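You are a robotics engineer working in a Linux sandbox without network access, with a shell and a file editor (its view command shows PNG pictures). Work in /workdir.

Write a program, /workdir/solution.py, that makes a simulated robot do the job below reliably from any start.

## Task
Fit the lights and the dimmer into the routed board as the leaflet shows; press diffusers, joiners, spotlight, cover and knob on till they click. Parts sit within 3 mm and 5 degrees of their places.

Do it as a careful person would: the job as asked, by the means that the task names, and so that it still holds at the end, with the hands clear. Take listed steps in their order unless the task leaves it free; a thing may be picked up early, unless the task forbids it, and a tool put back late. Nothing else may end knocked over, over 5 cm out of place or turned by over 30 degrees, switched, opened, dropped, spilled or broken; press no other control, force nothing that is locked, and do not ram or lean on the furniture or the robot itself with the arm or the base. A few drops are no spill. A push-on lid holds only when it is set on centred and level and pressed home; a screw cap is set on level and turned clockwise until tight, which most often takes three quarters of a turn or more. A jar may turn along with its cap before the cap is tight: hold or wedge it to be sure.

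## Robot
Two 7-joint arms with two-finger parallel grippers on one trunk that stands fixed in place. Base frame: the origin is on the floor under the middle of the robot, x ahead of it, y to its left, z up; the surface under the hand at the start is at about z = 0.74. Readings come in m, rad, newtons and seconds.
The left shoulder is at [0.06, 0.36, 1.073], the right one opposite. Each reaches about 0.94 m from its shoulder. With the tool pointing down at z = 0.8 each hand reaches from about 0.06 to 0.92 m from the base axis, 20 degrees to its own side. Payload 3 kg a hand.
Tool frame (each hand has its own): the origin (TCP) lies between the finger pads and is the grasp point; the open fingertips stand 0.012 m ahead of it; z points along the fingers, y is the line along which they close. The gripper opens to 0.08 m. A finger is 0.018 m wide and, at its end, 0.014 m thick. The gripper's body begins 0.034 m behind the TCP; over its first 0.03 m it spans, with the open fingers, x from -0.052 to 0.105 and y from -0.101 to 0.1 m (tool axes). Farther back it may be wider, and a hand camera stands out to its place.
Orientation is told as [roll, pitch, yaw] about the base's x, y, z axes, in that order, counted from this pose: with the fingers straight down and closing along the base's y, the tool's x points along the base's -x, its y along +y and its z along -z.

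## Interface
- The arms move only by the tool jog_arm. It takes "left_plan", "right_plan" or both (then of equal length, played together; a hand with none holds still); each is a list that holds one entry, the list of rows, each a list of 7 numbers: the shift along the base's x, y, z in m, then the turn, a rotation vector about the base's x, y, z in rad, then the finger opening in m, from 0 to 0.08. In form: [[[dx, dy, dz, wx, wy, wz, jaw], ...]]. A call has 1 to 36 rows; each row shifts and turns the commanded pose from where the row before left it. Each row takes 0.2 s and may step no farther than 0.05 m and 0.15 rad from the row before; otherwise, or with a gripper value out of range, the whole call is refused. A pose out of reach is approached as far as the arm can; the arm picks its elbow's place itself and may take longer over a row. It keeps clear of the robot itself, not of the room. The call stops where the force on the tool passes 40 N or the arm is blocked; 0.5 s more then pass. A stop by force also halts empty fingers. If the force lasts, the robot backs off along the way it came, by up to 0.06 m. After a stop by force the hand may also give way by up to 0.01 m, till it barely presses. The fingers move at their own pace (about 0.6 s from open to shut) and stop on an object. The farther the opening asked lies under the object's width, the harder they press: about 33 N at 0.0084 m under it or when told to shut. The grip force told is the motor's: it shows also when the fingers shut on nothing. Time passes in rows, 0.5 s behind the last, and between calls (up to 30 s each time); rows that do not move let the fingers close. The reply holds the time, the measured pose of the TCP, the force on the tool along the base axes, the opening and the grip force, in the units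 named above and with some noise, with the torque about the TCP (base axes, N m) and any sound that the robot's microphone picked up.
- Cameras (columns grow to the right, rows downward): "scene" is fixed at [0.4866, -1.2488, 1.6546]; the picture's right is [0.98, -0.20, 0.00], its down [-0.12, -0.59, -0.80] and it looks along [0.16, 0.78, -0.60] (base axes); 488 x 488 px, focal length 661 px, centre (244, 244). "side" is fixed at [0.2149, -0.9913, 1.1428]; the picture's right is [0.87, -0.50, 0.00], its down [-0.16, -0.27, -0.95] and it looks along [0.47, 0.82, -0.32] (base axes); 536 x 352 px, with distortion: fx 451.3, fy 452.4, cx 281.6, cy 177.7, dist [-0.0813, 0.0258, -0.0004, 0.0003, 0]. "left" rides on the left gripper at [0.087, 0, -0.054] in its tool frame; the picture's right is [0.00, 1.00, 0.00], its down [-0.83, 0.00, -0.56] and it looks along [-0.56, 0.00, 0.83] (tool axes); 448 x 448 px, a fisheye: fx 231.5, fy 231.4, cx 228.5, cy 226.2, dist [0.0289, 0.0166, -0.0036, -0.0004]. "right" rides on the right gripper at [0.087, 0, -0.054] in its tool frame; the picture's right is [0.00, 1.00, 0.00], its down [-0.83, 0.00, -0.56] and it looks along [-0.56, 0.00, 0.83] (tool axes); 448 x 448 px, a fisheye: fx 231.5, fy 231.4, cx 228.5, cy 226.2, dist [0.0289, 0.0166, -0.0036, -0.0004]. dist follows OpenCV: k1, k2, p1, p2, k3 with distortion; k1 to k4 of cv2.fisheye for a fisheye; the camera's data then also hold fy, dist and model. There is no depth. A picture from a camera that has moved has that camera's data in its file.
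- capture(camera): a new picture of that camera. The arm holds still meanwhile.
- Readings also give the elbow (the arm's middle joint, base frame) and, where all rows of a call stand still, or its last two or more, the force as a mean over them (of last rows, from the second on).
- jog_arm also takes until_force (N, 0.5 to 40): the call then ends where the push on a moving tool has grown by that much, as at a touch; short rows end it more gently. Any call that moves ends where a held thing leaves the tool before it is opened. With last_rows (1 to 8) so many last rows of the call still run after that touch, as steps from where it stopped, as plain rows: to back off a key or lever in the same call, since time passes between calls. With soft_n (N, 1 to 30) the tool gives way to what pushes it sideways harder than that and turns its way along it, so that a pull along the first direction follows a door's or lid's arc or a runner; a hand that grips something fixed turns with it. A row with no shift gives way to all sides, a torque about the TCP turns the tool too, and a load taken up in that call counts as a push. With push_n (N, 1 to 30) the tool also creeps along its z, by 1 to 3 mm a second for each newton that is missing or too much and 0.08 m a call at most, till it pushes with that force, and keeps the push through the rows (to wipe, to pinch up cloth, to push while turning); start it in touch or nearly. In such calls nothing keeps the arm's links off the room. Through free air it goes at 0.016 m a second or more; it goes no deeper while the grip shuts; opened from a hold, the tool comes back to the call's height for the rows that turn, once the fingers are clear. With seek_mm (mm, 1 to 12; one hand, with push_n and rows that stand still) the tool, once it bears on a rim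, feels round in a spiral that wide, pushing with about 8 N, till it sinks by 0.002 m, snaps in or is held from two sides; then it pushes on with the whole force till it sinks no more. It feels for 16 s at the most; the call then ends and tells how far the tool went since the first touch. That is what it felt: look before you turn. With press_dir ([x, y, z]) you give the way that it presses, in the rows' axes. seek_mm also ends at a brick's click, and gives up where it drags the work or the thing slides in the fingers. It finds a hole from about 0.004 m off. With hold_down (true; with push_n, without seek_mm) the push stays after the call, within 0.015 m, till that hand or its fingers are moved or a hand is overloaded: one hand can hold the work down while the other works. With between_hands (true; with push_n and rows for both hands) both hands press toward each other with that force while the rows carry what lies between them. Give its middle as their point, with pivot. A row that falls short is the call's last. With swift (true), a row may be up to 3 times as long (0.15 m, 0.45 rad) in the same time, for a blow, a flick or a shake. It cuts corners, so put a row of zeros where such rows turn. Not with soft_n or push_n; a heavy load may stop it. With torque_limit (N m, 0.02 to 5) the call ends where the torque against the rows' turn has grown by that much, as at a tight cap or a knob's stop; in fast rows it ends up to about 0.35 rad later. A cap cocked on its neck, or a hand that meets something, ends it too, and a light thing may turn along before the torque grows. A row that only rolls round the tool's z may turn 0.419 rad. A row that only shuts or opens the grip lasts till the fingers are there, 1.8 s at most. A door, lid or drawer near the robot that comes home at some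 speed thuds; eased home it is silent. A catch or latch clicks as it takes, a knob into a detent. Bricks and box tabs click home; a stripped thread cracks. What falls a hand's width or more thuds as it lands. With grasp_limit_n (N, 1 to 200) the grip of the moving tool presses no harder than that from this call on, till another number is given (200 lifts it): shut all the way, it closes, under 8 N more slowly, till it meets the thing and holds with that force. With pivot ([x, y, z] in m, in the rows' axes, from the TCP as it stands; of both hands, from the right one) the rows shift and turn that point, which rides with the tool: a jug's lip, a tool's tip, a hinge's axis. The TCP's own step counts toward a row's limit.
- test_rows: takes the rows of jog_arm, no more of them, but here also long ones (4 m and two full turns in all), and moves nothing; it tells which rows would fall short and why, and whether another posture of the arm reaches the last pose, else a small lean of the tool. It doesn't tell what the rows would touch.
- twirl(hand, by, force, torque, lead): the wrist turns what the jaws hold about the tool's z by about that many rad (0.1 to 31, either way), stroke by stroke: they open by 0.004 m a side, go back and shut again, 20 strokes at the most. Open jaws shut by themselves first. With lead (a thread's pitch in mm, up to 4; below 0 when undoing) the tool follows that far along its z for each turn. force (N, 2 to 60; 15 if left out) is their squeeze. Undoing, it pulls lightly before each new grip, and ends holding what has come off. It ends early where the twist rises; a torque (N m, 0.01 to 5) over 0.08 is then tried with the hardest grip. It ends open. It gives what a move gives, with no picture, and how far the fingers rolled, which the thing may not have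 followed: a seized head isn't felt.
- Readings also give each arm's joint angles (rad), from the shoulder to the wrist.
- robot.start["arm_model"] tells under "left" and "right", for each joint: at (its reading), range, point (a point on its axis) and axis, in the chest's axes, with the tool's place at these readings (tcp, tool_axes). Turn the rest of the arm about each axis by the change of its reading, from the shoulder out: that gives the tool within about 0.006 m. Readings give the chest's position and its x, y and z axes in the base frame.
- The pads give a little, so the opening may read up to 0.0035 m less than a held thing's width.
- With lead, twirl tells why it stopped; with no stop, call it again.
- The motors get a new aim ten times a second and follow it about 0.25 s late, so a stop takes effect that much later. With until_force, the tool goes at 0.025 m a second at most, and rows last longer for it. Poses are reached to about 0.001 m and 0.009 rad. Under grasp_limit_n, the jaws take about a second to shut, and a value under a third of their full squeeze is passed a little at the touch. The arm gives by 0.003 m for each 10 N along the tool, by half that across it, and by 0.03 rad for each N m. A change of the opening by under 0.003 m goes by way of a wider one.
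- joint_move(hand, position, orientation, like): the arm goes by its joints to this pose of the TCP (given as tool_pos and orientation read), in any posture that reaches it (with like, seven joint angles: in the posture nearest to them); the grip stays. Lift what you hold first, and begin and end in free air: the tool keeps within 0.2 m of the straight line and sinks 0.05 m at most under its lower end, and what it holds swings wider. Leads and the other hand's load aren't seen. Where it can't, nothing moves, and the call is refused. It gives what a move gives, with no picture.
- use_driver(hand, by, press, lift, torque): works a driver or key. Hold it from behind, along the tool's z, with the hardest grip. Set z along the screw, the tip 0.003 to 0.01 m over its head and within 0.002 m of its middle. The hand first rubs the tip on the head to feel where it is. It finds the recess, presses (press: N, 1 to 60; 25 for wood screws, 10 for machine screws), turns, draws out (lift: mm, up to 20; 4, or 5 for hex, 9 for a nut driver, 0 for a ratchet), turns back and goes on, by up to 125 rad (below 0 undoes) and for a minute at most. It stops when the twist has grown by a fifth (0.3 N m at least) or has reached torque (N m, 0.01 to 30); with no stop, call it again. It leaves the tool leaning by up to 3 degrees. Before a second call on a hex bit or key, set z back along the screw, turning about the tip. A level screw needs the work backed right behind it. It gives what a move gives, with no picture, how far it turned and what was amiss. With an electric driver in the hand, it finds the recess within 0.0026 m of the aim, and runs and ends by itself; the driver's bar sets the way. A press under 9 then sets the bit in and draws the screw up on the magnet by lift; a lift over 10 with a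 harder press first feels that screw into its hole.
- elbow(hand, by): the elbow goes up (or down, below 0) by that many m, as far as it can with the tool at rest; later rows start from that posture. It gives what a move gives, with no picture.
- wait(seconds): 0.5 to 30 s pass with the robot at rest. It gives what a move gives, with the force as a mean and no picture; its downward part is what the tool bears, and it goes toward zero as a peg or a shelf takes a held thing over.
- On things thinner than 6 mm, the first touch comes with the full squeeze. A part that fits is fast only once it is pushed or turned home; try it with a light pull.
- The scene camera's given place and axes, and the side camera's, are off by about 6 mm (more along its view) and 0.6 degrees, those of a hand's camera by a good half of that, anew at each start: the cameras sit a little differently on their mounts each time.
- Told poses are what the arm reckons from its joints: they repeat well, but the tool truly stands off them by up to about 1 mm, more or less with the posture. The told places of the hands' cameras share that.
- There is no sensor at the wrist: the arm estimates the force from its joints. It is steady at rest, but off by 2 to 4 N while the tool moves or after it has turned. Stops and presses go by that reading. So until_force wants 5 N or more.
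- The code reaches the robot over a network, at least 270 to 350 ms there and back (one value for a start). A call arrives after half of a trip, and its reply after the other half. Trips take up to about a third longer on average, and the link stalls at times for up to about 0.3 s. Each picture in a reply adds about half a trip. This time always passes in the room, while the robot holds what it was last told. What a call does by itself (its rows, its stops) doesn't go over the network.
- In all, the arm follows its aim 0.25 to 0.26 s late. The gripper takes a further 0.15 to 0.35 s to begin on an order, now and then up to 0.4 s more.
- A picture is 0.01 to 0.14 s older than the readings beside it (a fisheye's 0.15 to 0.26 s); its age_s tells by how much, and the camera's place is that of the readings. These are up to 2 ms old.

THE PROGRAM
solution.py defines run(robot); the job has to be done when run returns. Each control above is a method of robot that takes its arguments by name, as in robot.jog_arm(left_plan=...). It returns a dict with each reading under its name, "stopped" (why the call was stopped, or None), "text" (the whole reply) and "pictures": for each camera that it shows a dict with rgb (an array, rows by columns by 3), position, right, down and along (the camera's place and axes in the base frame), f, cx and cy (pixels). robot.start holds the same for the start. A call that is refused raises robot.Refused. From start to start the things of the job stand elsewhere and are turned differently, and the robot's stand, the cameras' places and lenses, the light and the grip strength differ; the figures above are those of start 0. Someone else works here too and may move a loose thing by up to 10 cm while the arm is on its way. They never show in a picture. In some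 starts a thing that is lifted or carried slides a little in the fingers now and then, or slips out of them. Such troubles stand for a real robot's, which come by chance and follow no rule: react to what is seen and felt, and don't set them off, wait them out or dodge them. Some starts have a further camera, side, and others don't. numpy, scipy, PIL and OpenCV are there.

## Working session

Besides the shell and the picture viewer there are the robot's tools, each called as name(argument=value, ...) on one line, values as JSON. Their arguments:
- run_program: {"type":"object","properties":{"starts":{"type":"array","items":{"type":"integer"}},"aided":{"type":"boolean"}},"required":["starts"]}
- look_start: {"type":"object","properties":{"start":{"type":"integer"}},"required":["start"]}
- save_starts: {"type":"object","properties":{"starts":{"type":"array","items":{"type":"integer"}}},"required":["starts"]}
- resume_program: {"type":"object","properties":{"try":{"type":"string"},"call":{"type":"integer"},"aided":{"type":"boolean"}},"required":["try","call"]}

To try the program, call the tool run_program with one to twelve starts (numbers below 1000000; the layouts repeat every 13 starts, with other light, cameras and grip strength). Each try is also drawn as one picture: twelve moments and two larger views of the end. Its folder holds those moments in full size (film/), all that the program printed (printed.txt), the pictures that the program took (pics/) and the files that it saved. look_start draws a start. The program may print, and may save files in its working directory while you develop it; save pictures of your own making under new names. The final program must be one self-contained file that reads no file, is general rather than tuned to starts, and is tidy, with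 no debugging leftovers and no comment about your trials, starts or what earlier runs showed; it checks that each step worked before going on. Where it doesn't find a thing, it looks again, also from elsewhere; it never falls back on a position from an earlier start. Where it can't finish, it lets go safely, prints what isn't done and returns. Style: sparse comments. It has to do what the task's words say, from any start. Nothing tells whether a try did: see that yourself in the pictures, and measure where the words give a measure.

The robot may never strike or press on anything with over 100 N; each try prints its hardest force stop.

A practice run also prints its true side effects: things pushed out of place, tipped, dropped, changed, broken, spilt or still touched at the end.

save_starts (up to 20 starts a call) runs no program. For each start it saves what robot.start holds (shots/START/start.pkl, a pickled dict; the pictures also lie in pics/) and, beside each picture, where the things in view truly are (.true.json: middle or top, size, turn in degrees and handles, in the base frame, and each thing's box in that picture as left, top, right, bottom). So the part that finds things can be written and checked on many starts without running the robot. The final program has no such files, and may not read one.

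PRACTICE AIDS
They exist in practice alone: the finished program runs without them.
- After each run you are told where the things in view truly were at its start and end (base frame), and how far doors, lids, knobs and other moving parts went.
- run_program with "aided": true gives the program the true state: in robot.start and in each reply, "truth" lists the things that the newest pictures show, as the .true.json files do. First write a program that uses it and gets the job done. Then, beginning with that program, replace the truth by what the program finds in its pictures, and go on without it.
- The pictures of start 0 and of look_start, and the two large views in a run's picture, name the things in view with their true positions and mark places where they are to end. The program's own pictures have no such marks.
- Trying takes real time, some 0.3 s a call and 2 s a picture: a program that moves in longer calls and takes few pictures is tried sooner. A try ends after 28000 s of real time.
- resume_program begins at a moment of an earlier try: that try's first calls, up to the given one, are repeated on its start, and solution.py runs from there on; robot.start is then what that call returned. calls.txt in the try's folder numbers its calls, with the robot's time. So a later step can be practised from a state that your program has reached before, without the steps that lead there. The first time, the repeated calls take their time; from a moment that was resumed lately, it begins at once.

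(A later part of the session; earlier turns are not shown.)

run_program(starts=[26,28,29,30], aided=true)

```text
start 26: the program ran to its end; ended at 543 s after 262 calls; force stops 0; side effects: none; picture: runs/014_start26/film.png
truly, at the start (base frame, m): routed board middle [0.783, -0.09, 0.752], turned 85.0 degrees; long light bar middle [0.759, 0.118, 0.748], turned -1.0 degrees; medium light bar middle [0.736, 0.27, 0.748], turned 32.0 degrees; short light bar middle [0.615, 0.293, 0.748], turned 25.0 degrees; dimmer module middle [0.636, -0.409, 0.759], turned 39.0 degrees; long diffuser middle [0.72, 0.189, 0.748], turned -8.0 degrees; medium diffuser middle [0.904, 0.3, 0.748], turned 32.0 degrees; short diffuser middle [0.606, 0.046, 0.748], turned -173.0 degrees; round joiner middle [0.693, -0.521, 0.751], turned -66.0 degrees; round joiner middle [0.867, -0.308, 0.751], turned -28.0 degrees; round joiner middle [0.815, -0.413, 0.751], turned 2.0 degrees; round spotlight middle [0.726, -0.35, 0.751], turned 83.0 degrees; dimmer cover middle [0.853, -0.484, 0.747], turned -50.0 degrees; dimmer knob middle [0.723, -0.608, 0.749], turned -108.0 degrees
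truly, at the end (base frame, m): routed board middle [0.778, -0.095, 0.752], turned 84.0 degrees; long light bar middle [0.708, -0.088, 0.762], turned 85.0 degrees; medium light bar middle [0.789, 0.029, 0.762], turned -6.0 degrees; short light bar middle [0.748, -0.218, 0.762], turned -6.0 degrees; dimmer module middle [0.821, -0.225, 0.773], turned 84.0 degrees; long diffuser middle [0.708, -0.088, 0.773], turned -95.0 degrees; medium diffuser middle [0.789, 0.029, 0.773], turned -6.0 degrees; short diffuser middle [0.748, -0.218, 0.773], turned 175.0 degrees; round joiner middle [0.696, -0.213, 0.765], turned -41.0 degrees; round joiner middle [0.86, 0.022, 0.765], turned -4.0 degrees; round joiner middle [0.72, 0.036, 0.765], turned 41.0 degrees; round spotlight middle [0.808, -0.098, 0.766], turned 107.0 degrees; dimmer cover middle [0.821, -0.225, 0.772], turned -5.0 degrees; dimmer knob middle [0.821, -0.225, 0.789], turned -84.0 degrees; black plug middle [0.658, -0.695, 0.747], turned 90.0 degrees; yellow plug middle [0.704, -0.705, 0.747], turned 90.0 degrees
3 gripped dimmer cover q 0.77 seen 0.78 at [0.8519, -0.4848, 0.7405] yaw 39.8 truth d [-0.1 -0.8] z 0.740 tilt 0
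 479.4   v64 hand same 0.69 [-0.  -0.   0.1  0.  -0.3  0. ] slid 0.70 [ 0.2 -0.   0.3  0.  -0.6  0. ] truth d [ 0.  -0.5] z 0.786 tilt 0
 479.4   v64 board board q 0.91 seen 0.08 at [0.6855, -0.0905, 0.74] yaw 84.4 truth d [-0.5 -0.5] z 0.740 tilt 0
 481.2     over off [-0.6 -0.  17.6 -0.   0.1  0. ] Fz 0.0 [ 0.6 -1.7  0.8] gap 0.0527
 482.4     over off [ 0.1 -0.2 15.1 -0.   0.1  0.1] Fz 0.0 [ 1.1 -2.4 -0.3] gap 0.0527
 483.7     over off [ 0.2  0.1 12.  -0.   0.1  0. ] Fz 0.0 [ 1.5 -1.   1.2] gap 0.0527
 485.3     sink 0.0012 off [ 0.4 -0.6 -0.4 -0.   0.1  0. ] Fz 0.5 [-0.6 -1.6  1.7] gap 0.0527
 487.1    [right]  ['heard: snap'] [0.73, -0.22, 0.781] F [-1.8 -1.8  4.8]
 487.1     press off [-0.3 -0.2  0.3 -0.1 -0.2  0. ] Fz 3.6 [-1.8 -1.8  4.8] gap 0.0527
 490.2   v65 board board q 0.85 seen 0.10 at [0.6854, -0.0903, 0.74] yaw 84.4 truth d [-0.6 -0.3] z 0.740 tilt 0
 490.2   seat dimmer cover q 0.77 [ 0.2  0.3  0.2 -0.  -0.  -0. ] truth d [-0.5 -0.7] z 0.764 tilt 0
 490.2 == fit dimmer knob R c2.1 lean 20 (0.723 -0.608 h-60)>(0.730 -0.220 h-35) strain 0.00 0.00
 496.5   v66 confirm dimmer knob q 0.81 seen 1.00 at [0.723, -0.6083, 0.7399] yaw 0.0 truth d [-0.  -0.3] z 0.740 tilt 0
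 501.3   v67 gripped dimmer knob q 0.76 seen 0.49 at [0.7225, -0.6081, 0.7401] yaw 0.0 truth d [-0.5 -0.1] z 0.740 tilt 0
 507.3   v68 hand same 0.85 [-0.  -0.   0.1 -0.  -0.2  0. ] slid 0.89 [ 0.5 -0.   0.6  0.  -1.   0. ] truth d [-0.3  0.2] z 0.804 tilt 0
 507.3   v68 board board q 0.95 seen 0.14 at [0.6854, -0.0904, 0.74] yaw 84.5 truth d [-0.6 -0.4] z 0.740 tilt 0
 509.1     over off [-0.  -0.  19.9  0.1 -0.  -0. ] Fz 0.0 [ 0.8 -1.5 -0.8] gap 0.0267
 510.4     over off [-0.3 -0.  16.9  0.1 -0.  -0. ] Fz 0.0 [ 0.  -1.1 -0.2] gap 0.0267
 511.6     over off [-0.3 -0.2 14.1  0.1 -0.  -0. ] Fz 0.0 [ 0.5 -0.3  1.1] gap 0.0267
 513.5     sink 0.0012 off [ 0.1 -0.2 -0.2  0.1 -0.  -0. ] Fz -0.6 [-0.8 -1.6  0.5] gap 0.0267
 515.3    [right]  ['heard: snap'] [0.731, -0.221, 0.797] F [-3.9 -0.7  6. ]
 515.3     press off [ 0.2 -0.2  0.5 -0.1  0.   0. ] Fz 4.9 [-3.9 -0.7  6. ] gap 0.0267
 518.4   v69 board board q 0.92 seen 0.16 at [0.6854, -0.0904, 0.7401] yaw 84.5 truth d [-0.6 -0.4] z 0.740 tilt 0
 518.4   seat dimmer knob q 0.00 [0. 0. 0. 0. 0. 0.] truth d [ 0. -1.] z 0.780 tilt 0
 532.8     pushed off [ 2.7 -0.1  0.2  0.1  0.1 -0.1] Fz 7.3 [-11.6  -0.8   7.3] gap 0.0798

start 28: the program ran to its end; ended at 575 s after 275 calls; force stops 0; side effects: none; picture: runs/014_start28/film.png
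truly, at the start (base frame, m): routed board middle [0.74, -0.045, 0.752], turned 2.0 degrees; long light bar middle [0.769, 0.179, 0.748], turned 0.0 degrees; medium light bar middle [0.807, 0.285, 0.748], turned 0.0 degrees; short light bar middle [0.796, 0.124, 0.748], turned -10.0 degrees; dimmer module middle [0.665, -0.364, 0.759], turned -87.0 degrees; long diffuser middle [0.786, 0.238, 0.748], turned 1.0 degrees; medium diffuser middle [0.659, 0.304, 0.748], turned -176.0 degrees; short diffuser middle [0.605, 0.208, 0.748], turned 63.0 degrees; round joiner middle [0.935, -0.356, 0.751], turned 8.0 degrees; round joiner middle [0.66, -0.203, 0.751], turned -142.0 degrees; round joiner middle [0.828, -0.454, 0.751], turned -175.0 degrees; round spotlight middle [0.736, -0.21, 0.751], turned 100.0 degrees; dimmer cover middle [0.826, -0.308, 0.747], turned 76.0 degrees; dimmer knob middle [0.896, -0.233, 0.749], turned -21.0 degrees
truly, at the end (base frame, m): routed board middle [0.736, -0.045, 0.752], turned 1.0 degrees; long light bar middle [0.735, 0.025, 0.762], turned 1.0 degrees; medium light bar middle [0.861, -0.042, 0.762], turned -89.0 degrees; short light bar middle [0.61, -0.031, 0.762], turned 91.0 degrees; dimmer module middle [0.612, -0.104, 0.773], turned -89.0 degrees; long diffuser middle [0.735, 0.025, 0.773], turned 1.0 degrees; medium diffuser middle [0.861, -0.042, 0.773], turned -89.0 degrees; short diffuser middle [0.61, -0.031, 0.773], turned 91.0 degrees; round joiner middle [0.862, -0.113, 0.765], turned -51.0 degrees; round joiner middle [0.609, 0.022, 0.765], turned -111.0 degrees; round joiner middle [0.859, 0.027, 0.765], turned -129.0 degrees; round spotlight middle [0.737, -0.075, 0.765], turned 116.0 degrees; dimmer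 cover middle [0.612, -0.104, 0.772], turned 91.0 degrees; dimmer knob middle [0.612, -0.104, 0.789], turned -50.0 degrees; black plug middle [0.658, -0.645, 0.747], turned 90.0 degrees; yellow plug middle [0.704, -0.655, 0.747], turned 90.0 degrees
pped dimmer cover q 0.60 seen 0.80 at [0.8268, -0.3097, 0.7403] yaw 76.4 truth d [-0.2 -1.7] z 0.740 tilt 0
 509.9   v64 hand same 0.68 [ 0.  -0.   0.1  0.  -0.3 -0. ] slid 0.71 [ 0.3 -0.1  0.5  0.  -1.6 -0. ] truth d [ 0.3 -0.7] z 0.786 tilt 0
 509.9   v64 board board q 0.68 seen 0.11 at [0.6714, -0.0455, 0.7399] yaw 1.5 truth d [ 0.4 -0.5] z 0.740 tilt 0
 511.7     over off [ 0.   0.2 17.6 -0.2  0.3  0.1] Fz 0.0 [ 1.4 -2.4  0.8] gap 0.0528
 512.9     over off [-0.2  0.2 15.9  0.2  0.1  0.1] Fz 0.0 [ 2.4 -2.7  0.3] gap 0.0528
 514.1     over off [ 0.2 -0.  11.2  0.1 -0.4 -0.4] Fz 0.0 [ 1.3 -1.5  0.2] gap 0.0528
 515.8     sink 0.0012 off [-0.1 -0.2  0.2 -0.3  0.2 -0. ] Fz 0.6 [ 1.7 -1.3  0.8] gap 0.0528
 517.6    [right]  ['heard: snap'] [0.548, -0.105, 0.781] F [-1.2 -3.7  5.3]
 517.6     press off [-0.6 -0.1  0.4 -0.1  0.   0. ] Fz 5.1 [-1.2 -3.7  5.3] gap 0.0528
 520.6   v65 board board q 0.69 seen 0.16 at [0.6719, -0.0463, 0.7401] yaw 1.3 truth d [ 0.9 -1.3] z 0.740 tilt 0
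 520.6   seat dimmer cover q 0.70 [-0.2 -0.   0.1  0.  -0.   0.1] truth d [ 0.4 -1.7] z 0.764 tilt 0
 520.6 == fit dimmer knob R c3.1 lean 40 (0.897 -0.234 h-15)>(0.549 -0.105 h-44) strain 0.30 0.00
 530.7   v66 confirm dimmer knob q 0.57 seen 1.00 at [0.8956, -0.2337, 0.7401] yaw -0.0 truth d [-0.4 -0.7] z 0.740 tilt 0
 535.5   v67 gripped dimmer knob q 0.59 seen 0.54 at [0.8954, -0.2342, 0.7402] yaw -0.0 truth d [-0.6 -0.2] z 0.740 tilt 0
 541.2   v68 hand same 0.74 [ 0.2 -0.  -0.1 -0.  -0.1 -0. ] slid 0.75 [-4.1 -0.1 -4.   0.  10.8  0. ] truth d [-0.2  0.6] z 0.804 tilt 0
 541.2   v68 board board q 0.96 seen 0.13 at [0.6713, -0.0452, 0.7401] yaw 1.3 truth d [ 0.3 -0.2] z 0.740 tilt 0
 543.0     over off [ 0.7 -0.3 19.7 -0.   0.3  0. ] Fz 0.0 [ 0.4 -0.3 -1.6] gap 0.0270
 544.2     over off [-0.8  0.5 17.7  0.1 -0.3  0.1] Fz 0.0 [ 0.8 -1.2 -0.4] gap 0.0270
 545.4     over off [-0.1 -0.5 13.9 -0.5  0.1  0.1] Fz 0.0 [ 0.9 -0.9 -1.3] gap 0.0270
 547.1     sink 0.0012 off [-0.4  0.5 -0.5  0.1 -0.3  0.1] Fz 0.6 [ 1.2 -2.  -0.7] gap 0.0270
 548.9    [right]  ['heard: snap'] [0.548, -0.104, 0.797] F [-1.7 -3.8  5.2]
 548.9     press off [-0.2  0.1 -0.7  0.1 -0.3  0. ] Fz 6.5 [-1.7 -3.8  5.2] gap 0.0270
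 551.9   v69 board board q 0.95 seen 0.16 at [0.6713, -0.0451, 0.7401] yaw 1.4 truth d [ 0.3 -0.1] z 0.740 tilt 0
 551.9   seat dimmer knob q 0.00 [0. 0. 0. 0. 0. 0.] truth d [ 0.1 -0.7] z 0.780 tilt 0
 565.0     pushed off [ 2.1 -0.7  0.   0.1 -0.2 -0.2] Fz 0.1 [-4.9  2.1  0.1] gap 0.0798

start 29: the program ran to its end; ended at 608 s after 285 calls; force stops 0; side effects: none; picture: runs/014_start29/film.png
truly, at the start (base frame, m): routed board middle [0.787, 0.009, 0.752], turned -87.0 degrees; long light bar middle [0.803, 0.247, 0.748], turned 168.0 degrees; medium light bar middle [0.921, 0.4, 0.748], turned 177.0 degrees; short light bar middle [0.63, 0.268, 0.748], turned -162.0 degrees; dimmer module middle [0.763, -0.224, 0.759], turned -8.0 degrees; long diffuser middle [0.632, 0.09, 0.748], turned 85.0 degrees; medium diffuser middle [0.811, 0.344, 0.748], turned 116.0 degrees; short diffuser middle [0.638, 0.337, 0.748], turned 162.0 degrees; round joiner middle [0.593, -0.134, 0.751], turned 38.0 degrees; round joiner middle [0.656, -0.227, 0.751], turned -105.0 degrees; round joiner middle [0.635, -0.385, 0.751], turned 156.0 degrees; round spotlight middle [0.775, -0.329, 0.751], turned -152.0 degrees; dimmer cover middle [0.913, -0.338, 0.747], turned 108.0 degrees; dimmer knob middle [0.66, -0.282, 0.749], turned 126.0 degrees
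truly, at the end (base frame, m): routed board middle [0.783, 0.011, 0.752], turned -87.0 degrees; long light bar middle [0.853, 0.014, 0.762], turned 93.0 degrees; medium light bar middle [0.79, -0.114, 0.762], turned -177.0 degrees; short light bar middle [0.794, 0.136, 0.762], turned -176.0 degrees; dimmer module middle [0.72, 0.132, 0.773], turned 3.0 degrees; long diffuser middle [0.853, 0.014, 0.773], turned 93.0 degrees; medium diffuser middle [0.79, -0.114, 0.773], turned 3.0 degrees; short diffuser middle [0.794, 0.136, 0.773], turned -176.0 degrees; round joiner middle [0.846, 0.14, 0.765], turned 117.0 degrees; round joiner middle [0.861, -0.11, 0.765], turned -100.0 degrees; round joiner middle [0.721, -0.118, 0.765], turned -172.0 degrees; round spotlight middle [0.754, 0.009, 0.765], turned -118.0 degrees; dimmer cover middle [0.72, 0.132, 0.772], turned 93.0 degrees; dimmer knob middle [0.72, 0.132, 0.789], turned 159.0 degrees; black plug middle [0.658, -0.595, 0.747], turned 90.0 degrees; yellow plug middle [0.704, -0.605, 0.747], turned 90.0 degrees
533.5   v72 gripped dimmer cover q 0.61 seen 0.80 at [0.8802, -0.3469, 0.7404] yaw 18.1 truth d [0.2 0.1] z 0.740 tilt 0
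 541.1   v73 hand same 0.64 [-0.  -0.   0.1  0.  -0.3 -0. ] slid 0.64 [ 0.1  0.   0.2  0.  -0.5 -0. ] truth d [ 0.1 -0.2] z 0.785 tilt 0
 541.1   v73 board board q 0.95 seen 0.07 at [0.6563, 0.0087, 0.7402] yaw -86.7 truth d [-0.7 -0.3] z 0.740 tilt 0
 542.9     over off [-0.1 -0.3 18.6 -0.2 -0.3 -0.1] Fz 0.0 [-0.8  0.1  0.3] gap 0.0528
 544.3     over off [ 0.9  0.2 14.5 -0.1  0.2  0.3] Fz 0.0 [ 0.  -1.3  0.1] gap 0.0528
 545.6     over off [-0.7 -0.4 12.9  0.4  0.  -0.1] Fz 0.0 [ 0.  -1.4 -1.8] gap 0.0528
 547.5     sink 0.0012 off [ 0.   0.8 -0.3 -0.1  0.2 -0.1] Fz 2.2 [ 0.3 -0.6  0.4] gap 0.0528
 549.4    [right]  ['heard: snap'] [0.593, 0.131, 0.782] F [-0.3 -2.   4.9]
 549.4     press off [ 0.3  0.5  0.2  0.  -0.1 -0. ] Fz 6.7 [-0.3 -2.   4.9] gap 0.0528
 552.5   v74 board board q 0.94 seen 0.14 at [0.6566, 0.0086, 0.7398] yaw -86.7 truth d [-0.4 -0.4] z 0.740 tilt 0
 552.5   seat dimmer cover q 0.81 [-0.6  0.2  0.1  0.   0.  -0.1] truth d [ 0.4 -0.2] z 0.764 tilt 0
 552.5 == fit dimmer knob R c2.0 lean 10 (0.660 -0.283 h-75)>(0.593 0.130 h-42) strain 0.00 0.00
 559.1   v75 confirm dimmer knob q 0.81 seen 1.00 at [0.6605, -0.2824, 0.7399] yaw 0.0 truth d [ 0.5 -0.4] z 0.740 tilt 0
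 564.1   v76 gripped dimmer knob q 0.72 seen 0.49 at [0.6607, -0.2822, 0.7402] yaw 0.0 truth d [-0.3 -0.2] z 0.740 tilt 0
 570.4   v77 hand same 0.78 [ 0.1 -0.   0.2 -0.  -0.2 -0. ] slid 0.85 [ 0.9 -0.   0.8 -0.  -0.8 -0. ] truth d [-0.1 -0.2] z 0.804 tilt 0
 570.4   v77 board board q 0.98 seen 0.09 at [0.6567, 0.0088, 0.7401] yaw -86.7 truth d [-0.3 -0.2] z 0.740 tilt 0
 572.2     over off [ 0.1  0.5 19.6  0.2 -0.1  0. ] Fz 0.0 [-2.1 -0.6 -0.3] gap 0.0271
 573.5     over off [-0.1 -0.  17.5 -0.2 -0.   0. ] Fz 0.0 [-1.4 -0.4  0.8] gap 0.0271
 574.8     over off [-0.4 -0.1 13.9 -0.2 -0.   0. ] Fz 0.0 [-1.1  0.9  0.3] gap 0.0271
 576.5     sink 0.0012 off [ 0.5 -0.3 -0.3  0.2  0.2  0. ] Fz 0.1 [-1.9 -0.3  0.4] gap 0.0271
 578.4    [right]  ['heard: snap'] [0.594, 0.131, 0.796] F [-2.  -0.7  6. ]
 578.4     press off [0.4 0.4 0.7 0.2 0.2 0. ] Fz 5.7 [-2.  -0.7  6. ] gap 0.0271
 581.6   v78 board board q 0.96 seen 0.14 at [0.6563, 0.0089, 0.7401] yaw -86.7 truth d [-0.7 -0.1] z 0.740 tilt 0
 581.6   seat dimmer knob q 0.00 [0. 0. 0. 0. 0. 0.] truth d [-0.  -0.6] z 0.780 tilt 0
 597.1     pushed off [1.2 0.7 0.1 0.2 0.  0.1] Fz 0.2 [-4.8  0.5  0.2] gap 0.0801

start 30: the program ran to its end; ended at 1127 s after 515 calls; force stops 9, the hardest at 48 N; side effects: none; picture: runs/014_start30/film.png
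truly, at the start (base frame, m): routed board middle [0.739, -0.082, 0.752], turned -179.0 degrees; long light bar middle [0.673, 0.077, 0.748], turned 3.0 degrees; medium light bar middle [0.603, 0.216, 0.748], turned -94.0 degrees; short light bar middle [0.824, 0.295, 0.748], turned -158.0 degrees; dimmer module middle [0.818, -0.338, 0.759], turned -117.0 degrees; long diffuser middle [0.748, 0.189, 0.748], turned 33.0 degrees; medium diffuser middle [0.674, 0.321, 0.748], turned 96.0 degrees; short diffuser middle [0.932, 0.285, 0.748], turned 125.0 degrees; round joiner middle [0.783, -0.471, 0.751], turned -17.0 degrees; round joiner middle [0.629, -0.236, 0.751], turned 104.0 degrees; round joiner middle [0.745, -0.332, 0.751], turned -46.0 degrees; round spotlight middle [0.654, -0.312, 0.751], turned 151.0 degrees; dimmer cover middle [0.694, -0.465, 0.747], turned -116.0 degrees; dimmer knob middle [0.625, -0.389, 0.749], turned -74.0 degrees
truly, at the end (base frame, m): routed board middle [0.734, -0.052, 0.752], turned -179.0 degrees; long light bar middle [0.728, -0.121, 0.768], turned 1.0 degrees; medium light bar middle [0.61, -0.055, 0.762], turned -89.0 degrees; short light bar middle [0.859, -0.067, 0.762], turned 91.0 degrees; dimmer module middle [0.858, 0.008, 0.773], turned -89.0 degrees; long diffuser middle [0.729, -0.079, 0.772], turned -2.0 degrees; medium diffuser middle [0.61, -0.055, 0.773], turned 92.0 degrees; short diffuser middle [0.859, -0.067, 0.773], turned 91.0 degrees; round joiner middle [0.61, -0.008, 0.792], turned 29.0 degrees; round joiner middle [0.861, -0.119, 0.765], turned 105.0 degrees; round joiner middle [0.623, -0.149, 0.775], turned -25.0 degrees; round spotlight middle [0.736, -0.038, 0.775], turned 171.0 degrees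; dimmer cover middle [0.858, -0.007, 0.783], turned -88.0 degrees; dimmer knob middle [0.859, -0.027, 0.793], turned -31.0 degrees; black plug middle [0.658, -0.645, 0.747], turned 90.0 degrees; yellow plug middle [0.704, -0.655, 0.747], turned 90.0 degrees
[-0.3  0.1 20.8  0.1  0.   0. ] Fz 0.0 [0.3 0.  3.2] gap 0.0266
1043.1     over off [-0.5  1.1 17.9  0.3  0.   0.1] Fz 0.0 [-0.9  2.1  6.1] gap 0.0266
1044.3     over off [-0.6  2.1 17.   0.4 -0.1  0.3] Fz 0.0 [0.1 5.5 9.8] gap 0.0266
1046.4     sink 0.0012 off [ 0.3  2.   8.5  0.6 -0.3  0. ] Fz 11.6 [-1.   7.2 21.4] gap 0.0266
1051.1     sink 0.0022 off [ 0.9  1.7  8.4  0.6 -0.5 -0. ] Fz 10.9 [ 1.2  7.5 20.7] gap 0.0266
1055.7     sink None off [ 1.4  1.8  8.2  0.6 -0.5 -0. ] Fz 11.7 [ 0.9  7.2 21.5] gap 0.0266
1057.2   v99 hand same 0.78 [-0.   0.   0.   0.   0.2 -0. ] slid 0.83 [-0.2 -0.   0.1  0.   1.5 -0. ] truth d [-0.4 -0.3] z 0.802 tilt 2
1057.2   v99 board board q 0.11 seen 0.14 at [0.6716, -0.0832, 0.74] yaw -179.2 truth d [  4.6 -21.2] z 0.740 tilt 0
1058.9   v100 hand same 0.83 [-0. -0. -0.  0. -0.  0.] slid 0.84 [-0.1 -0.  -0.2  0.  -0.1 -0. ] truth d [0.5 0.3] z 0.803 tilt 1
1058.9   v100 board board q 0.12 seen 0.14 at [0.6716, -0.0829, 0.74] yaw -179.4 truth d [  4.6 -20.9] z 0.740 tilt 0
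1060.7     over off [-0.3  0.2 21.  -0.1  0.   0. ] Fz 0.0 [-0.7  0.6  4.3] gap 0.0266
1061.9     over off [ 0.1  0.8 18.   0.3  0.   0.2] Fz 0.0 [-0.7  1.4  6.1] gap 0.0266
1063.1     over off [-0.4  1.6 16.7  0.5 -0.3  0. ] Fz 0.0 [-1.   3.7 10.2] gap 0.0266
1064.9     sink 0.0012 off [ 0.2  1.6  8.3  0.6 -0.4 -0.1] Fz 11.3 [-1.7  3.2 21.5] gap 0.0266
1069.6     sink 0.0022 off [ 1.   1.6  8.3  0.6 -0.5 -0.1] Fz 11.4 [-0.2  3.1 21.6] gap 0.0266
1074.3     sink None off [ 1.2  1.6  8.2  0.6 -0.5 -0.1] Fz 10.6 [-0.3  3.7 20.8] gap 0.0266
1078.6     press off [ 2.2  0.5 15.9  0.8 -0.7 -0.1] Fz 24.8 [-6.2 -3.5 35. ] gap 0.0266
1086.2     sink 0.0012 off [ 0.1  3.1 11.5 -0.5 -0.5 -0. ] Fz 17.4 [-3.1 -1.2 21.4] gap 0.0000
1090.8     sink 0.0022 off [ 0.1  3.9 11.4 -0.3 -0.3  0.1] Fz 16.8 [-3.9  0.6 20.8] gap 0.0000
1095.5     sink None off [ 0.3  3.5 11.3 -0.2 -0.4  0.1] Fz 15.8 [ 0.9  0.6 19.8] gap 0.0000
1096.8     press off [ 0.1  3.   9.  -0.2 -0.4  0.1] Fz 15.5 [ 0.2  1.1 19.5] gap 0.0000
1098.3     press off [ 0.1  3.3  8.8 -0.3 -0.4  0.1] Fz 18.7 [ 0.3 -0.4 22.7] gap 0.0000
1099.8     press off [ 0.1  3.4  8.7 -0.3 -0.5  0.1] Fz 23.0 [-1.8 -0.5 27. ] gap 0.0000
1103.5   v101 board board q 0.11 seen 0.18 at [0.6716, -0.0829, 0.74] yaw -179.4 truth d [  4.6 -20.9] z 0.740 tilt 0
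1103.5   seat dimmer knob q 0.00 [0. 0. 0. 0. 0. 0.] truth d [-0.6 18.8] z 0.779 tilt 18
1117.2     pushed off [ 1.8 -0.4 -1.2 -0.3  0.1  0.1] Fz -1.2 [-3.4  0.3 -1.2] gap 0.0799
```

```bash
cd /workdir && grep -v "over off" runs/014_start30/printed.txt | cut -c1-200 | head -120
```

```text
long light bar 0.73; long diffuser 0.71; medium light bar 0.82; medium diffuser 0.63; short light bar 0.78; short diffuser 0.56; spotlight 0.75; dimmer cover 0.81; dimmer module 0.8; joiner 0.81; join
  64.0 survey []
board [ 0.74 -0.08] to [ 0.67 -0.08]
  78.4   v12 board board q 0.92 seen 0.45 at [0.739, -0.0818, 0.74] yaw -178.8 truth d [0.  0.2] z 0.740 tilt 0
rim gap 0.0353 0.0352
  85.6     pulled off [-2.   0.1 -1.7  0.3 -0.  -0. ] Fz 0.5 [ 1.1 -0.8  0.5] gap 0.0353
  87.5   v13 board board q 0.89 seen 0.45 at [0.6706, -0.0827, 0.74] yaw -178.8 truth d [-0.4  0.3] z 0.740 tilt 0
  87.5 == fit long light bar R c2.1 lean 10 (0.672 0.076 h2)>(0.672 -0.153 h1) strain 0.00 0.00
  92.3   v14 confirm long light bar q 0.83 seen 1.00 at [0.6728, 0.0771, 0.74] yaw 2.5 truth d [-0.2  0.1] z 0.740 tilt 0
  97.1   v15 gripped long light bar q 0.31 seen 0.72 at [0.6721, 0.0773, 0.7404] yaw 2.7 truth d [ 0.1 -2.7] z 0.740 tilt 0
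 101.8   v16 hand same 0.30 [-0.5  0.2 -0.  -0.   0.1  0.2] slid 0.40 [  7.1   0.5 -19.4  -0.    0.4   0.3] truth d [ 0.5 -2.9] z 0.775 tilt 1
 101.8   v16 board board q 0.84 seen 0.28 at [0.6707, -0.0826, 0.7403] yaw -178.8 truth d [-0.3  0.4] z 0.740 tilt 0
 104.1   v17 hand same 0.40 [ 0.   0.1 -0.1 -0.  -0.1  0. ] slid 0.41 [ 0.2  0.1 -1.8 -0.  -1.3 -0. ] truth d [ 7.7 -1.7] z 0.795 tilt 1
 104.1   v17 board board q 0.89 seen 0.46 at [0.6709, -0.0824, 0.7403] yaw -178.9 truth d [-0.1  0.6] z 0.740 tilt 0
 110.2     sink 0.0012 off [ 0.7 -0.4  0.5  0.4  0.1 -0.3] Fz 0.8 [0.8 1.2 1.3] gap 0.0176
 117.8     sink 0.0012 off [ 0.5 -0.3  7.   0.2 -0.1 -0.1] Fz 15.7 [-3.5 -2.1 16.6] gap 0.0000
 122.5     sink 0.0022 off [ 1.8  0.1  7.1 -0.1  0.1 -0.2] Fz 13.7 [-0.8 -2.3 14.6] gap 0.0000
 127.1     sink None off [ 2.6 -0.   7.2  0.1 -0.4 -0.2] Fz 14.3 [ 3.9 -0.3 15.2] gap 0.0000
 130.5   v18 board board q 0.92 seen 0.56 at [0.6706, -0.0824, 0.7402] yaw -178.8 truth d [-0.4  0.6] z 0.740 tilt 0
 130.5   seat long light bar q 0.53 [ 0.3 -0.5  0.1  0.  -0.  -0. ] truth d [3.8 0.1] z 0.754 tilt 3
 130.5 == fit medium light bar L c2.1 lean 20 (0.602 0.216 h86)>(0.546 -0.085 h91) strain 0.00 0.00
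 142.6   v19 confirm medium light bar q 0.73 seen 1.00 at [0.6025, 0.2154, 0.7395] yaw 86.1 truth d [-0.5 -0.6] z 0.740 tilt 0
 147.4   v20 gripped medium light bar q 0.62 seen 0.83 at [0.6018, 0.2151, 0.7397] yaw 86.3 truth d [-0.2 -0.9] z 0.740 tilt 0
 152.5   v21 hand same 0.58 [-0.2 -0.  -0.   0.   0.4  0. ] slid 0.61 [-0.9 -0.  -1.3  0.   1.7  0. ] truth d [-0.6 -1.5] z 0.776 tilt 0
 152.5   v21 board board q 0.80 seen 0.20 at [0.6701, -0.0834, 0.7403] yaw -178.8 truth d [-0.9 -0.4] z 0.740 tilt 0
 158.5     sink 0.0012 off [-0.  -0.1  0.9  0.2  0.3  0.2] Fz -0.4 [ 0.8 -3.2  0.4] gap 0.0173
 165.6     sink 0.0012 off [-0.1 -0.5  2.3 -0.   0.   0. ] Fz 6.7 [-2.1  2.8  7.8] gap 0.0000
 169.1   v22 board board q 0.89 seen 0.32 at [0.6701, -0.0832, 0.7401] yaw -178.8 truth d [-0.9 -0.2] z 0.740 tilt 0
 169.1   seat medium light bar q 0.67 [ 0.1  0.5 -0.2 -0.   0.   0. ] truth d [-0.3 -0.8] z 0.754 tilt 0
 169.1 == set down short light bar L c4.7 lean 10 (0.824 0.295 h22)>(0.634 0.091 h-29) strain 0.00 0.00
 176.3   v23 confirm short light bar q 0.84 seen 1.00 at [0.8236, 0.2942, 0.7397] yaw 21.6 truth d [-0.4 -0.8] z 0.740 tilt 0
 176.3   v23 confirm long diffuser q 0.61 seen 0.21 at [0.7478, 0.1884, 0.7398] yaw 33.0 truth d [-0.2 -0.6] z 0.740 tilt 0
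 181.2   v24 gripped short light bar q 0.68 seen 0.67 at [0.8231, 0.2946, 0.7399] yaw 22.1 truth d [-0.9 -0.4] z 0.740 tilt 0
 186.3   v25 hand same 0.69 [-0.3 -0.  -0.2  0.  -0.2  0. ] slid 0.77 [-0.6 -0.  -1.1  0.  -0.8  0. ] truth d [-0.8  0.6] z 0.752 tilt 0
 190.1   v26 confirm short light bar q 0.77 seen 1.00 at [0.6348, 0.0911, 0.7398] yaw -27.2 truth d [-1.2  0.1] z 0.740 tilt 0
 190.1 == fit short light bar R c2.4 lean 20 (0.635 0.091 h153)>(0.795 -0.099 h91) strain 0.30 0.30
 205.2   v27 confirm short light bar q 0.72 seen 1.00 at [0.6359, 0.0913, 0.7397] yaw -27.4 truth d [-0.1  0.3] z 0.740 tilt 0
 205.2   v27 confirm long diffuser q 0.57 seen 0.81 at [0.7489, 0.1896, 0.7398] yaw 33.1 truth d [0.9 0.6] z 0.740 tilt 0
 210.0   v28 gripped short light bar q 0.69 seen 0.71 at [0.6361, 0.091, 0.7399] yaw -27.2 truth d [0.1 0. ] z 0.740 tilt 0
 214.8   v29 hand same 0.64 [-0.3 -0.   0.  -0.   0.1 -0. ] slid 0.65 [-0.9 -0.  -0.8 -0.   1.1 -0. ] truth d [-0.2 -0.3] z 0.777 tilt 0
 214.8   v29 board board q 0.92 seen 0.31 at [0.6708, -0.0826, 0.7398] yaw -178.8 truth d [-0.2  0.4] z 0.740 tilt 0
 220.7     sink 0.0012 off [ 0.3 -0.1  0.2 -0.1  0.3 -0.2] Fz 0.2 [ 0.1  0.1 -0.1] gap 0.0176
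 227.9     sink 0.0012 off [ 0.2 -0.7  2.9 -0.2  0.2  0.1] Fz 5.0 [-0.4 -0.6  3.9] gap 0.0000
 231.6   v30 board board q 0.93 seen 0.41 at [0.6711, -0.0825, 0.74] yaw -178.7 truth d [0.1 0.5] z 0.740 tilt 0
 231.6   seat short light bar q 0.69 [-0.2 -0.2 -0.1  0.   0.  -0. ] truth d [0.3 0.5] z 0.754 tilt 0
 231.6 == fit long diffuser L c2.1 lean 20 (0.749 0.190 h33)>(0.672 -0.152 h1) strain 0.00 0.00
 244.4   v31 confirm long diffuser q 0.80 seen 1.00 at [0.7479, 0.1886, 0.7398] yaw 33.1 truth d [-0.1 -0.4] z 0.740 tilt 0
 249.2   v32 gripped long diffuser q 0.72 seen 0.61 at [0.7475, 0.1885, 0.7399] yaw 33.2 truth d [-0.5 -0.5] z 0.740 tilt 0
 254.8   v33 hand same 0.65 [-0.1  0.   0.1 -0.  -0.1  0. ] slid 0.65 [-0.3 -0.   0.2 -0.  -0.3  0. ] truth d [-1.2 -0.3] z 0.782 tilt 0
 254.8   v33 board board q 0.85 seen 0.26 at [0.6699, -0.0829, 0.7404] yaw -178.8 truth d [-1.1  0.1] z 0.740 tilt 0
 260.9     sink 0.0012 off [-0.  -0.5  6.   0.   0.1 -0.1] Fz 10.1 [-0.7  2.9 12.8] gap 0.0173
 265.6     sink 0.0022 off [ 0.8 -0.7  6.1 -0.2 -0.2 -0.1] Fz 8.8 [ 0.1 -0.2 11.5] gap 0.0173
 270.2     sink None off [ 0.6 -0.4  6.2  0.1 -0.6  0. ] Fz 6.6 [0.4 0.7 9.3] gap 0.0173
 271.7   v34 hand same 0.61 [-0.4  0.  -0.2 -0.   0.5  0.1] slid 0.65 [-0.8  0.   0.  -0.   1.7  0.2] truth d [-1.   0.1] z 0.780 tilt 2
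 271.7   v34 board board q 0.86 seen 0.28 at [0.6702, -0.0831, 0.7401] yaw -178.8 truth d [-0.8 -0.1] z 0.740 tilt 0
 277.9     sink 0.0012 off [-0.  -0.3  6.8  0.2 -0.2 -0.1] Fz 10.2 [-0.6  0.8 10.3] gap 0.0173
 282.5     sink 0.0022 off [ 1.  -1.3  6.7 -0.3 -0.3 -0.2] Fz 10.9 [ 0.2 -0.4 11. ] gap 0.0173
 287.2     sink None off [ 0.9 -0.8  6.7 -0.2 -0.5 -0.1] Fz 12.3 [-2.   0.9 12.4] gap 0.0173
 288.6   v35 hand same 0.62 [-0.1  0.  -0.2 -0.   0.5  0.1] slid 0.66 [-0.3 -0.  -0.2 -0.   1.4  0.1] truth d [-1.8 -0.4] z 0.781 tilt 2
 288.6   v35 board board q 0.87 seen 0.29 at [0.67, -0.0831, 0.7402] yaw -178.9 truth d [-1.  -0.1] z 0.740 tilt 0
 294.8     sink 0.0012 off [ 0.5 -0.9  6.2  0.3 -0.1 -0. ] Fz 10.0 [ 0.7  0.1 10.5] gap 0.0173
 299.4     sink 0.0022 off [ 0.7 -1.4  6.2  0.3 -0.1 -0. ] Fz 11.2 [ 0.6  0.5 11.7] gap 0.0173
 304.0     sink None off [ 0.2 -0.1  6.2  0.3 -0.1 -0. ] Fz 9.7 [-0.7  2.1 10.2] gap 0.0173
 307.9     press off [ 0.9 -0.8  8.   0.2  0.  -0. ] Fz 16.0 [-2.6  1.5 16.5] gap 0.0173
 309.3     press off [ 1.2 -1.3  8.   0.1 -0.  -0.1] Fz 20.2 [-2.2  1.2 20.7] gap 0.0173
 310.7     press off [ 1.6 -1.6  8.   0.1 -0.3 -0. ] Fz 23.3 [-3.   2.5 23.8] gap 0.0173
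 318.3     sink 0.0012 off [ 0.7 -0.2 10.1 -0.4 -0.4  0. ] Fz 14.7 [-0.8  1.  15.2] gap 0.0000
 323.0     sink 0.0022 off [ 0.8 -0.7 10.1 -0.6 -0.4 -0.1] Fz 14.0 [ 0.2 -0.7 14.5] gap 0.0000
 327.6     sink None off [ 0.7 -0.5 10.1 -0.6 -0.5 -0.1] Fz 13.2 [-0.1 -1.3 13.7] gap 0.0000
 329.0     press off [ 0.6 -0.8  7.6 -0.5 -0.4 -0. ] Fz 12.2 [ 0.2  0.  12.7] gap 0.0000
 330.5     press off [ 0.6 -0.9  7.5 -0.6 -0.5 -0.1] Fz 16.8 [-1.6 -0.3 17.3] gap 0.0000
 332.0     press off [ 0.8 -1.   7.5 -0.6 -0.5 -0.1] Fz 21.7 [-2.6  1.3 22.2] gap 0.0000
 333.4     press off [ 1.2 -1.1  7.3 -0.6 -0.6 -0.1] Fz 26.6 [-3.9  3.1 27.1] gap 0.0000
 336.9   v36 board board q 0.91 seen 0.47 at [0.6703, -0.0834, 0.7404] yaw -178.7 truth d [-0.7 -0.4] z 0.740 tilt 0
 336.9   seat long diffuser q 0.43 [-0.4 -0.1  0.2 -0.   0.   0.1] truth d [0.8 0.2] z 0.770 tilt 1
 336.9 == fit medium diffuser L c2.1 lean 20 (0.673 0.321 h97)>(0.546 -0.086 h91) strain 0.00 0.00
 343.7   v37 confirm medium diffuser q 0.19 seen 1.00 at [0.6661, 0.319, 0.74] yaw 97.7 truth d [ 22.1 -49. ] z 0.740 tilt 0
medium diffuser 0.79;  347.7 == fit medium diffuser L c2.1 lean 20 (0.644 0.368 h97)>(0.546 -0.086 h91) strain 0.00 0.00
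 352.5   v39 confirm medium diffuser q 0.81 seen 1.00 at [0.6443, 0.3683, 0.74] yaw 97.2 truth d [0.3 0.3] z 0.740 tilt 0
 357.3   v40 gripped medium diffuser q 0.76 seen 0.73 at [0.6443, 0.3678, 0.7399] yaw 97.2 truth d [ 0.3 -0.2] z 0.740 tilt 0
 364.0   v41 hand same 0.75 [-0.1  0.  -0.   0.  -0.1 -0. ] slid 0.74 [-0.2 -0.   0.   0.  -0.3  0. ] truth d [-0.6 -0.7] z 0.783 tilt 0
 364.0   v41 board board q 0.84 seen 0.21 at [0.6707, -0.0836, 0.7404] yaw -178.9 truth d [-0.3 -0.6] z 0.740 tilt 0
 370.1     sink 0.0012 off [0.1 0.  0.6 0.1 0.2 0.3] Fz 0.8 [-1.7 -0.8  0.2] gap 0.0173
 371.7    [left]  ['heard: snap'] [0.546, -0.085, 0.786] F [-3.3  0.   4.8]
 371.7     press off [-0.3  0.   0.8  0.1  0.1  0.3] Fz 5.4 [-3.3  0.   4.8] gap 0.0173
 374.8   v42 board board q 0.87 seen 0.31 at [0.6703, -0.0836, 0.7401] yaw -178.8 truth d [-0.7 -0.6] z 0.740 tilt 0
 374.8   seat medium diffuser q 0.74 [ 0.5  0.1  0.  -0.   0.   0.2] truth d [-1.  -0.7] z 0.765 tilt 0
 374.8 == drag short diffuser L c11.6 lean 40 (0.930 0.285 h10)>(0.782 0.258 h10) strain 0.80 0.84
 382.5   v43 confirm short diffuser q 0.72 seen 0.80 at [0.931, 0.2846, 0.74] yaw 124.7 truth d [-1.  -0.4] z 0.740 tilt 0
 386.9     drag off [ 0.9  0.2  1.4 -0.1 -0.1  0.3] Fz 3.3 [-3.  -2.7  3.6] gap 0.0000
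 388.3     drag off [ 1.9 -0.1  1.4 -0.1 -0.2  0.3] Fz 6.0 [-4.4 -2.3  6.3] gap 0.0000
 392.6     dragged off [ 1.7  0.4 -3.7 -0.1  0.   0.3] Fz -1.5 [-0.4 -4.1 -1.2] gap 0.0000
 396.1   v44 confirm short diffuser q 0.12 seen 1.00 at [0.7893, 0.2613, 0.7401] yaw 123.2 truth d [-94.7 -10.7] z 0.737 tilt 48
short diffuser 0.61;  400.7 == set down short diffuser L c6.5 lean 40 (0.884 0.272 h-56)>(0.650 0.098 h-89) strain 0.77 0.00
 409.9   v46 confirm short diffuser q 0.67 seen 1.00 at [0.883, 0.271, 0.74] yaw 124.2 truth d [-1. -1.] z 0.737 tilt 48
 414.7   v47 gripped short diffuser q 0.55 seen 0.77 at [0.884, 0.2719, 0.7401] yaw 124.0 truth d [-2.  -1.1] z 0.738 tilt 46
 420.1   v48 hand same 0.47 [ 0.1  0.   0.   0.  -0.1  0. ] slid 0.51 [ 0.   0.1  2.5 -0.  -0.2  0. ] truth d [-1.4 -0.5] z 0.750 tilt 46
 424.0   v49 confirm short diffuser q 0.63 seen 1.00 at [0.6516, 0.0989, 0.7401] yaw 91.6 truth d [-2.4 -0.1] z 0.737 tilt 48
 424.0 == fit short diffuser R c2.8 lean 0 (0.652 0.099 h-88)>(0.795 -0.099 h-89) strain 0.00 0.64
 437.5   v50 confirm short diffuser q 0.51 seen 1.00 at [0.6522, 0.1002, 0.7402] yaw 91.7 truth d [-1.8  1.2] z 0.737 tilt 48
 442.2   v51 gripped short diffuser q 0.31 seen 0.54 at [0.6516, 0.0999, 0.74] yaw 90.9 truth d [-0.4  0.9] z 0.738 tilt 38
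 447.1   v52 hand same 0.28 [ 0.3  0.  -0.2 -0.  -0.1  0. ] slid 0.33 [-1.5  0.  -1.4 -0.  -0.2 -0. ] truth d [0.1 1.5] z 0.780 tilt 39
 447.1   v52 board board q 0.92 seen 0.27 at [0.6711, -0.0825, 0.7402] yaw -178.8 truth d [0.1 0.5] z 0.740 tilt 0
 453.2     sink 0.0012 off [-0.4  0.1  1.   0.1 -0.2 -0.3] Fz 2.6 [0.6 0.3 1.7] gap 0.0180
 457.8     sink 0.0022 off [-0.8  0.   0.1  0.1  0.2 -0.2] Fz 1.9 [1.  1.4 1. ] gap 0.0180
 459.5     press off [-0.8  0.   1.8  0.2  0.2 -0.3] Fz 6.7 [0.9 1.7 5.8] gap 0.0180
 460.9     press off [-0.9  0.6  1.6  0.3  0.2 -0.3] Fz 10.3 [-0.2  1.3  9.4] gap 0.0180
 462.3     press off [-0.9  1.8  1.7  0.4  0.2 -0.3] Fz 14.8 [-0.1  0.4 13.9] gap 0.0180
 463.8     press off [-1.1  2.4  1.5  0.6  0.2 -0.3] Fz 19.1 [-0.7 -0.2 18.2] gap 0.0180
 465.2     press off [-1.2  2.9  1.4  0.7  0.3 -0.2] Fz 23.7 [-1.6 -0.4 22.8] gap 0.0180
 472.5     sink 0.0012 off [-0.1  1.8  7.2  0.3  0.2  0. ] Fz 11.2 [-0.3  0.9 10.5] gap 0.0000
 477.1    [right]  ['heard: snap'] [0.798, -0.098, 0.794] F [0.6 0.7 6.1]
 477.1     sink 0.0022 off [0.1 1.3 3.4 0.3 0.1 0. ] Fz 6.8 [0.6 0.7 6.1] gap 0.0000
 480.6   v53 board board q 0.95 seen 0.44 at [0.6712, -0.0826, 0.7401] yaw -178.8 truth d [0.2 0.4] z 0.740 tilt 0
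 480.6   seat short diffuser q 0.81 [ 0.3 -0.3  0.   0.  -0.  -0.3] truth d [0.1 1. ] z 0.765 tilt 0
 480.6 == fit joiner R c2.4 lean 10 (0.631 -0.238 h-45)>(0.800 -0.152 h-44) strain 0.00 0.00
 485.4   v54 confirm joiner q 0.71 seen 1.00 at [0.6294, -0.2362, 0.7402] yaw -0.0 truth d [ 0.4 -0.2] z 0.740 tilt 0
 490.7   v55 gripped joiner q 0.71 seen 0.63 at [0.6283, -0.2367, 0.7404] yaw -0.0 truth d [0.3 0.3] z 0.740 tilt 0
 495.1   v56 hand same 0.76 [-0.1 -0.  -0.  -0.  -0.  -0. ] slid 0.76 [-0.2 -0.  -0.1  0.   0.   0. ] truth d [0.2 0.3] z 0.776 tilt 0
 495.1   v56 board board q 0.88 seen 0.22 at [0.6708, -0.0825, 0.7399] yaw -178.7 truth d [-0.2  0.5] z 0.740 tilt 0
```

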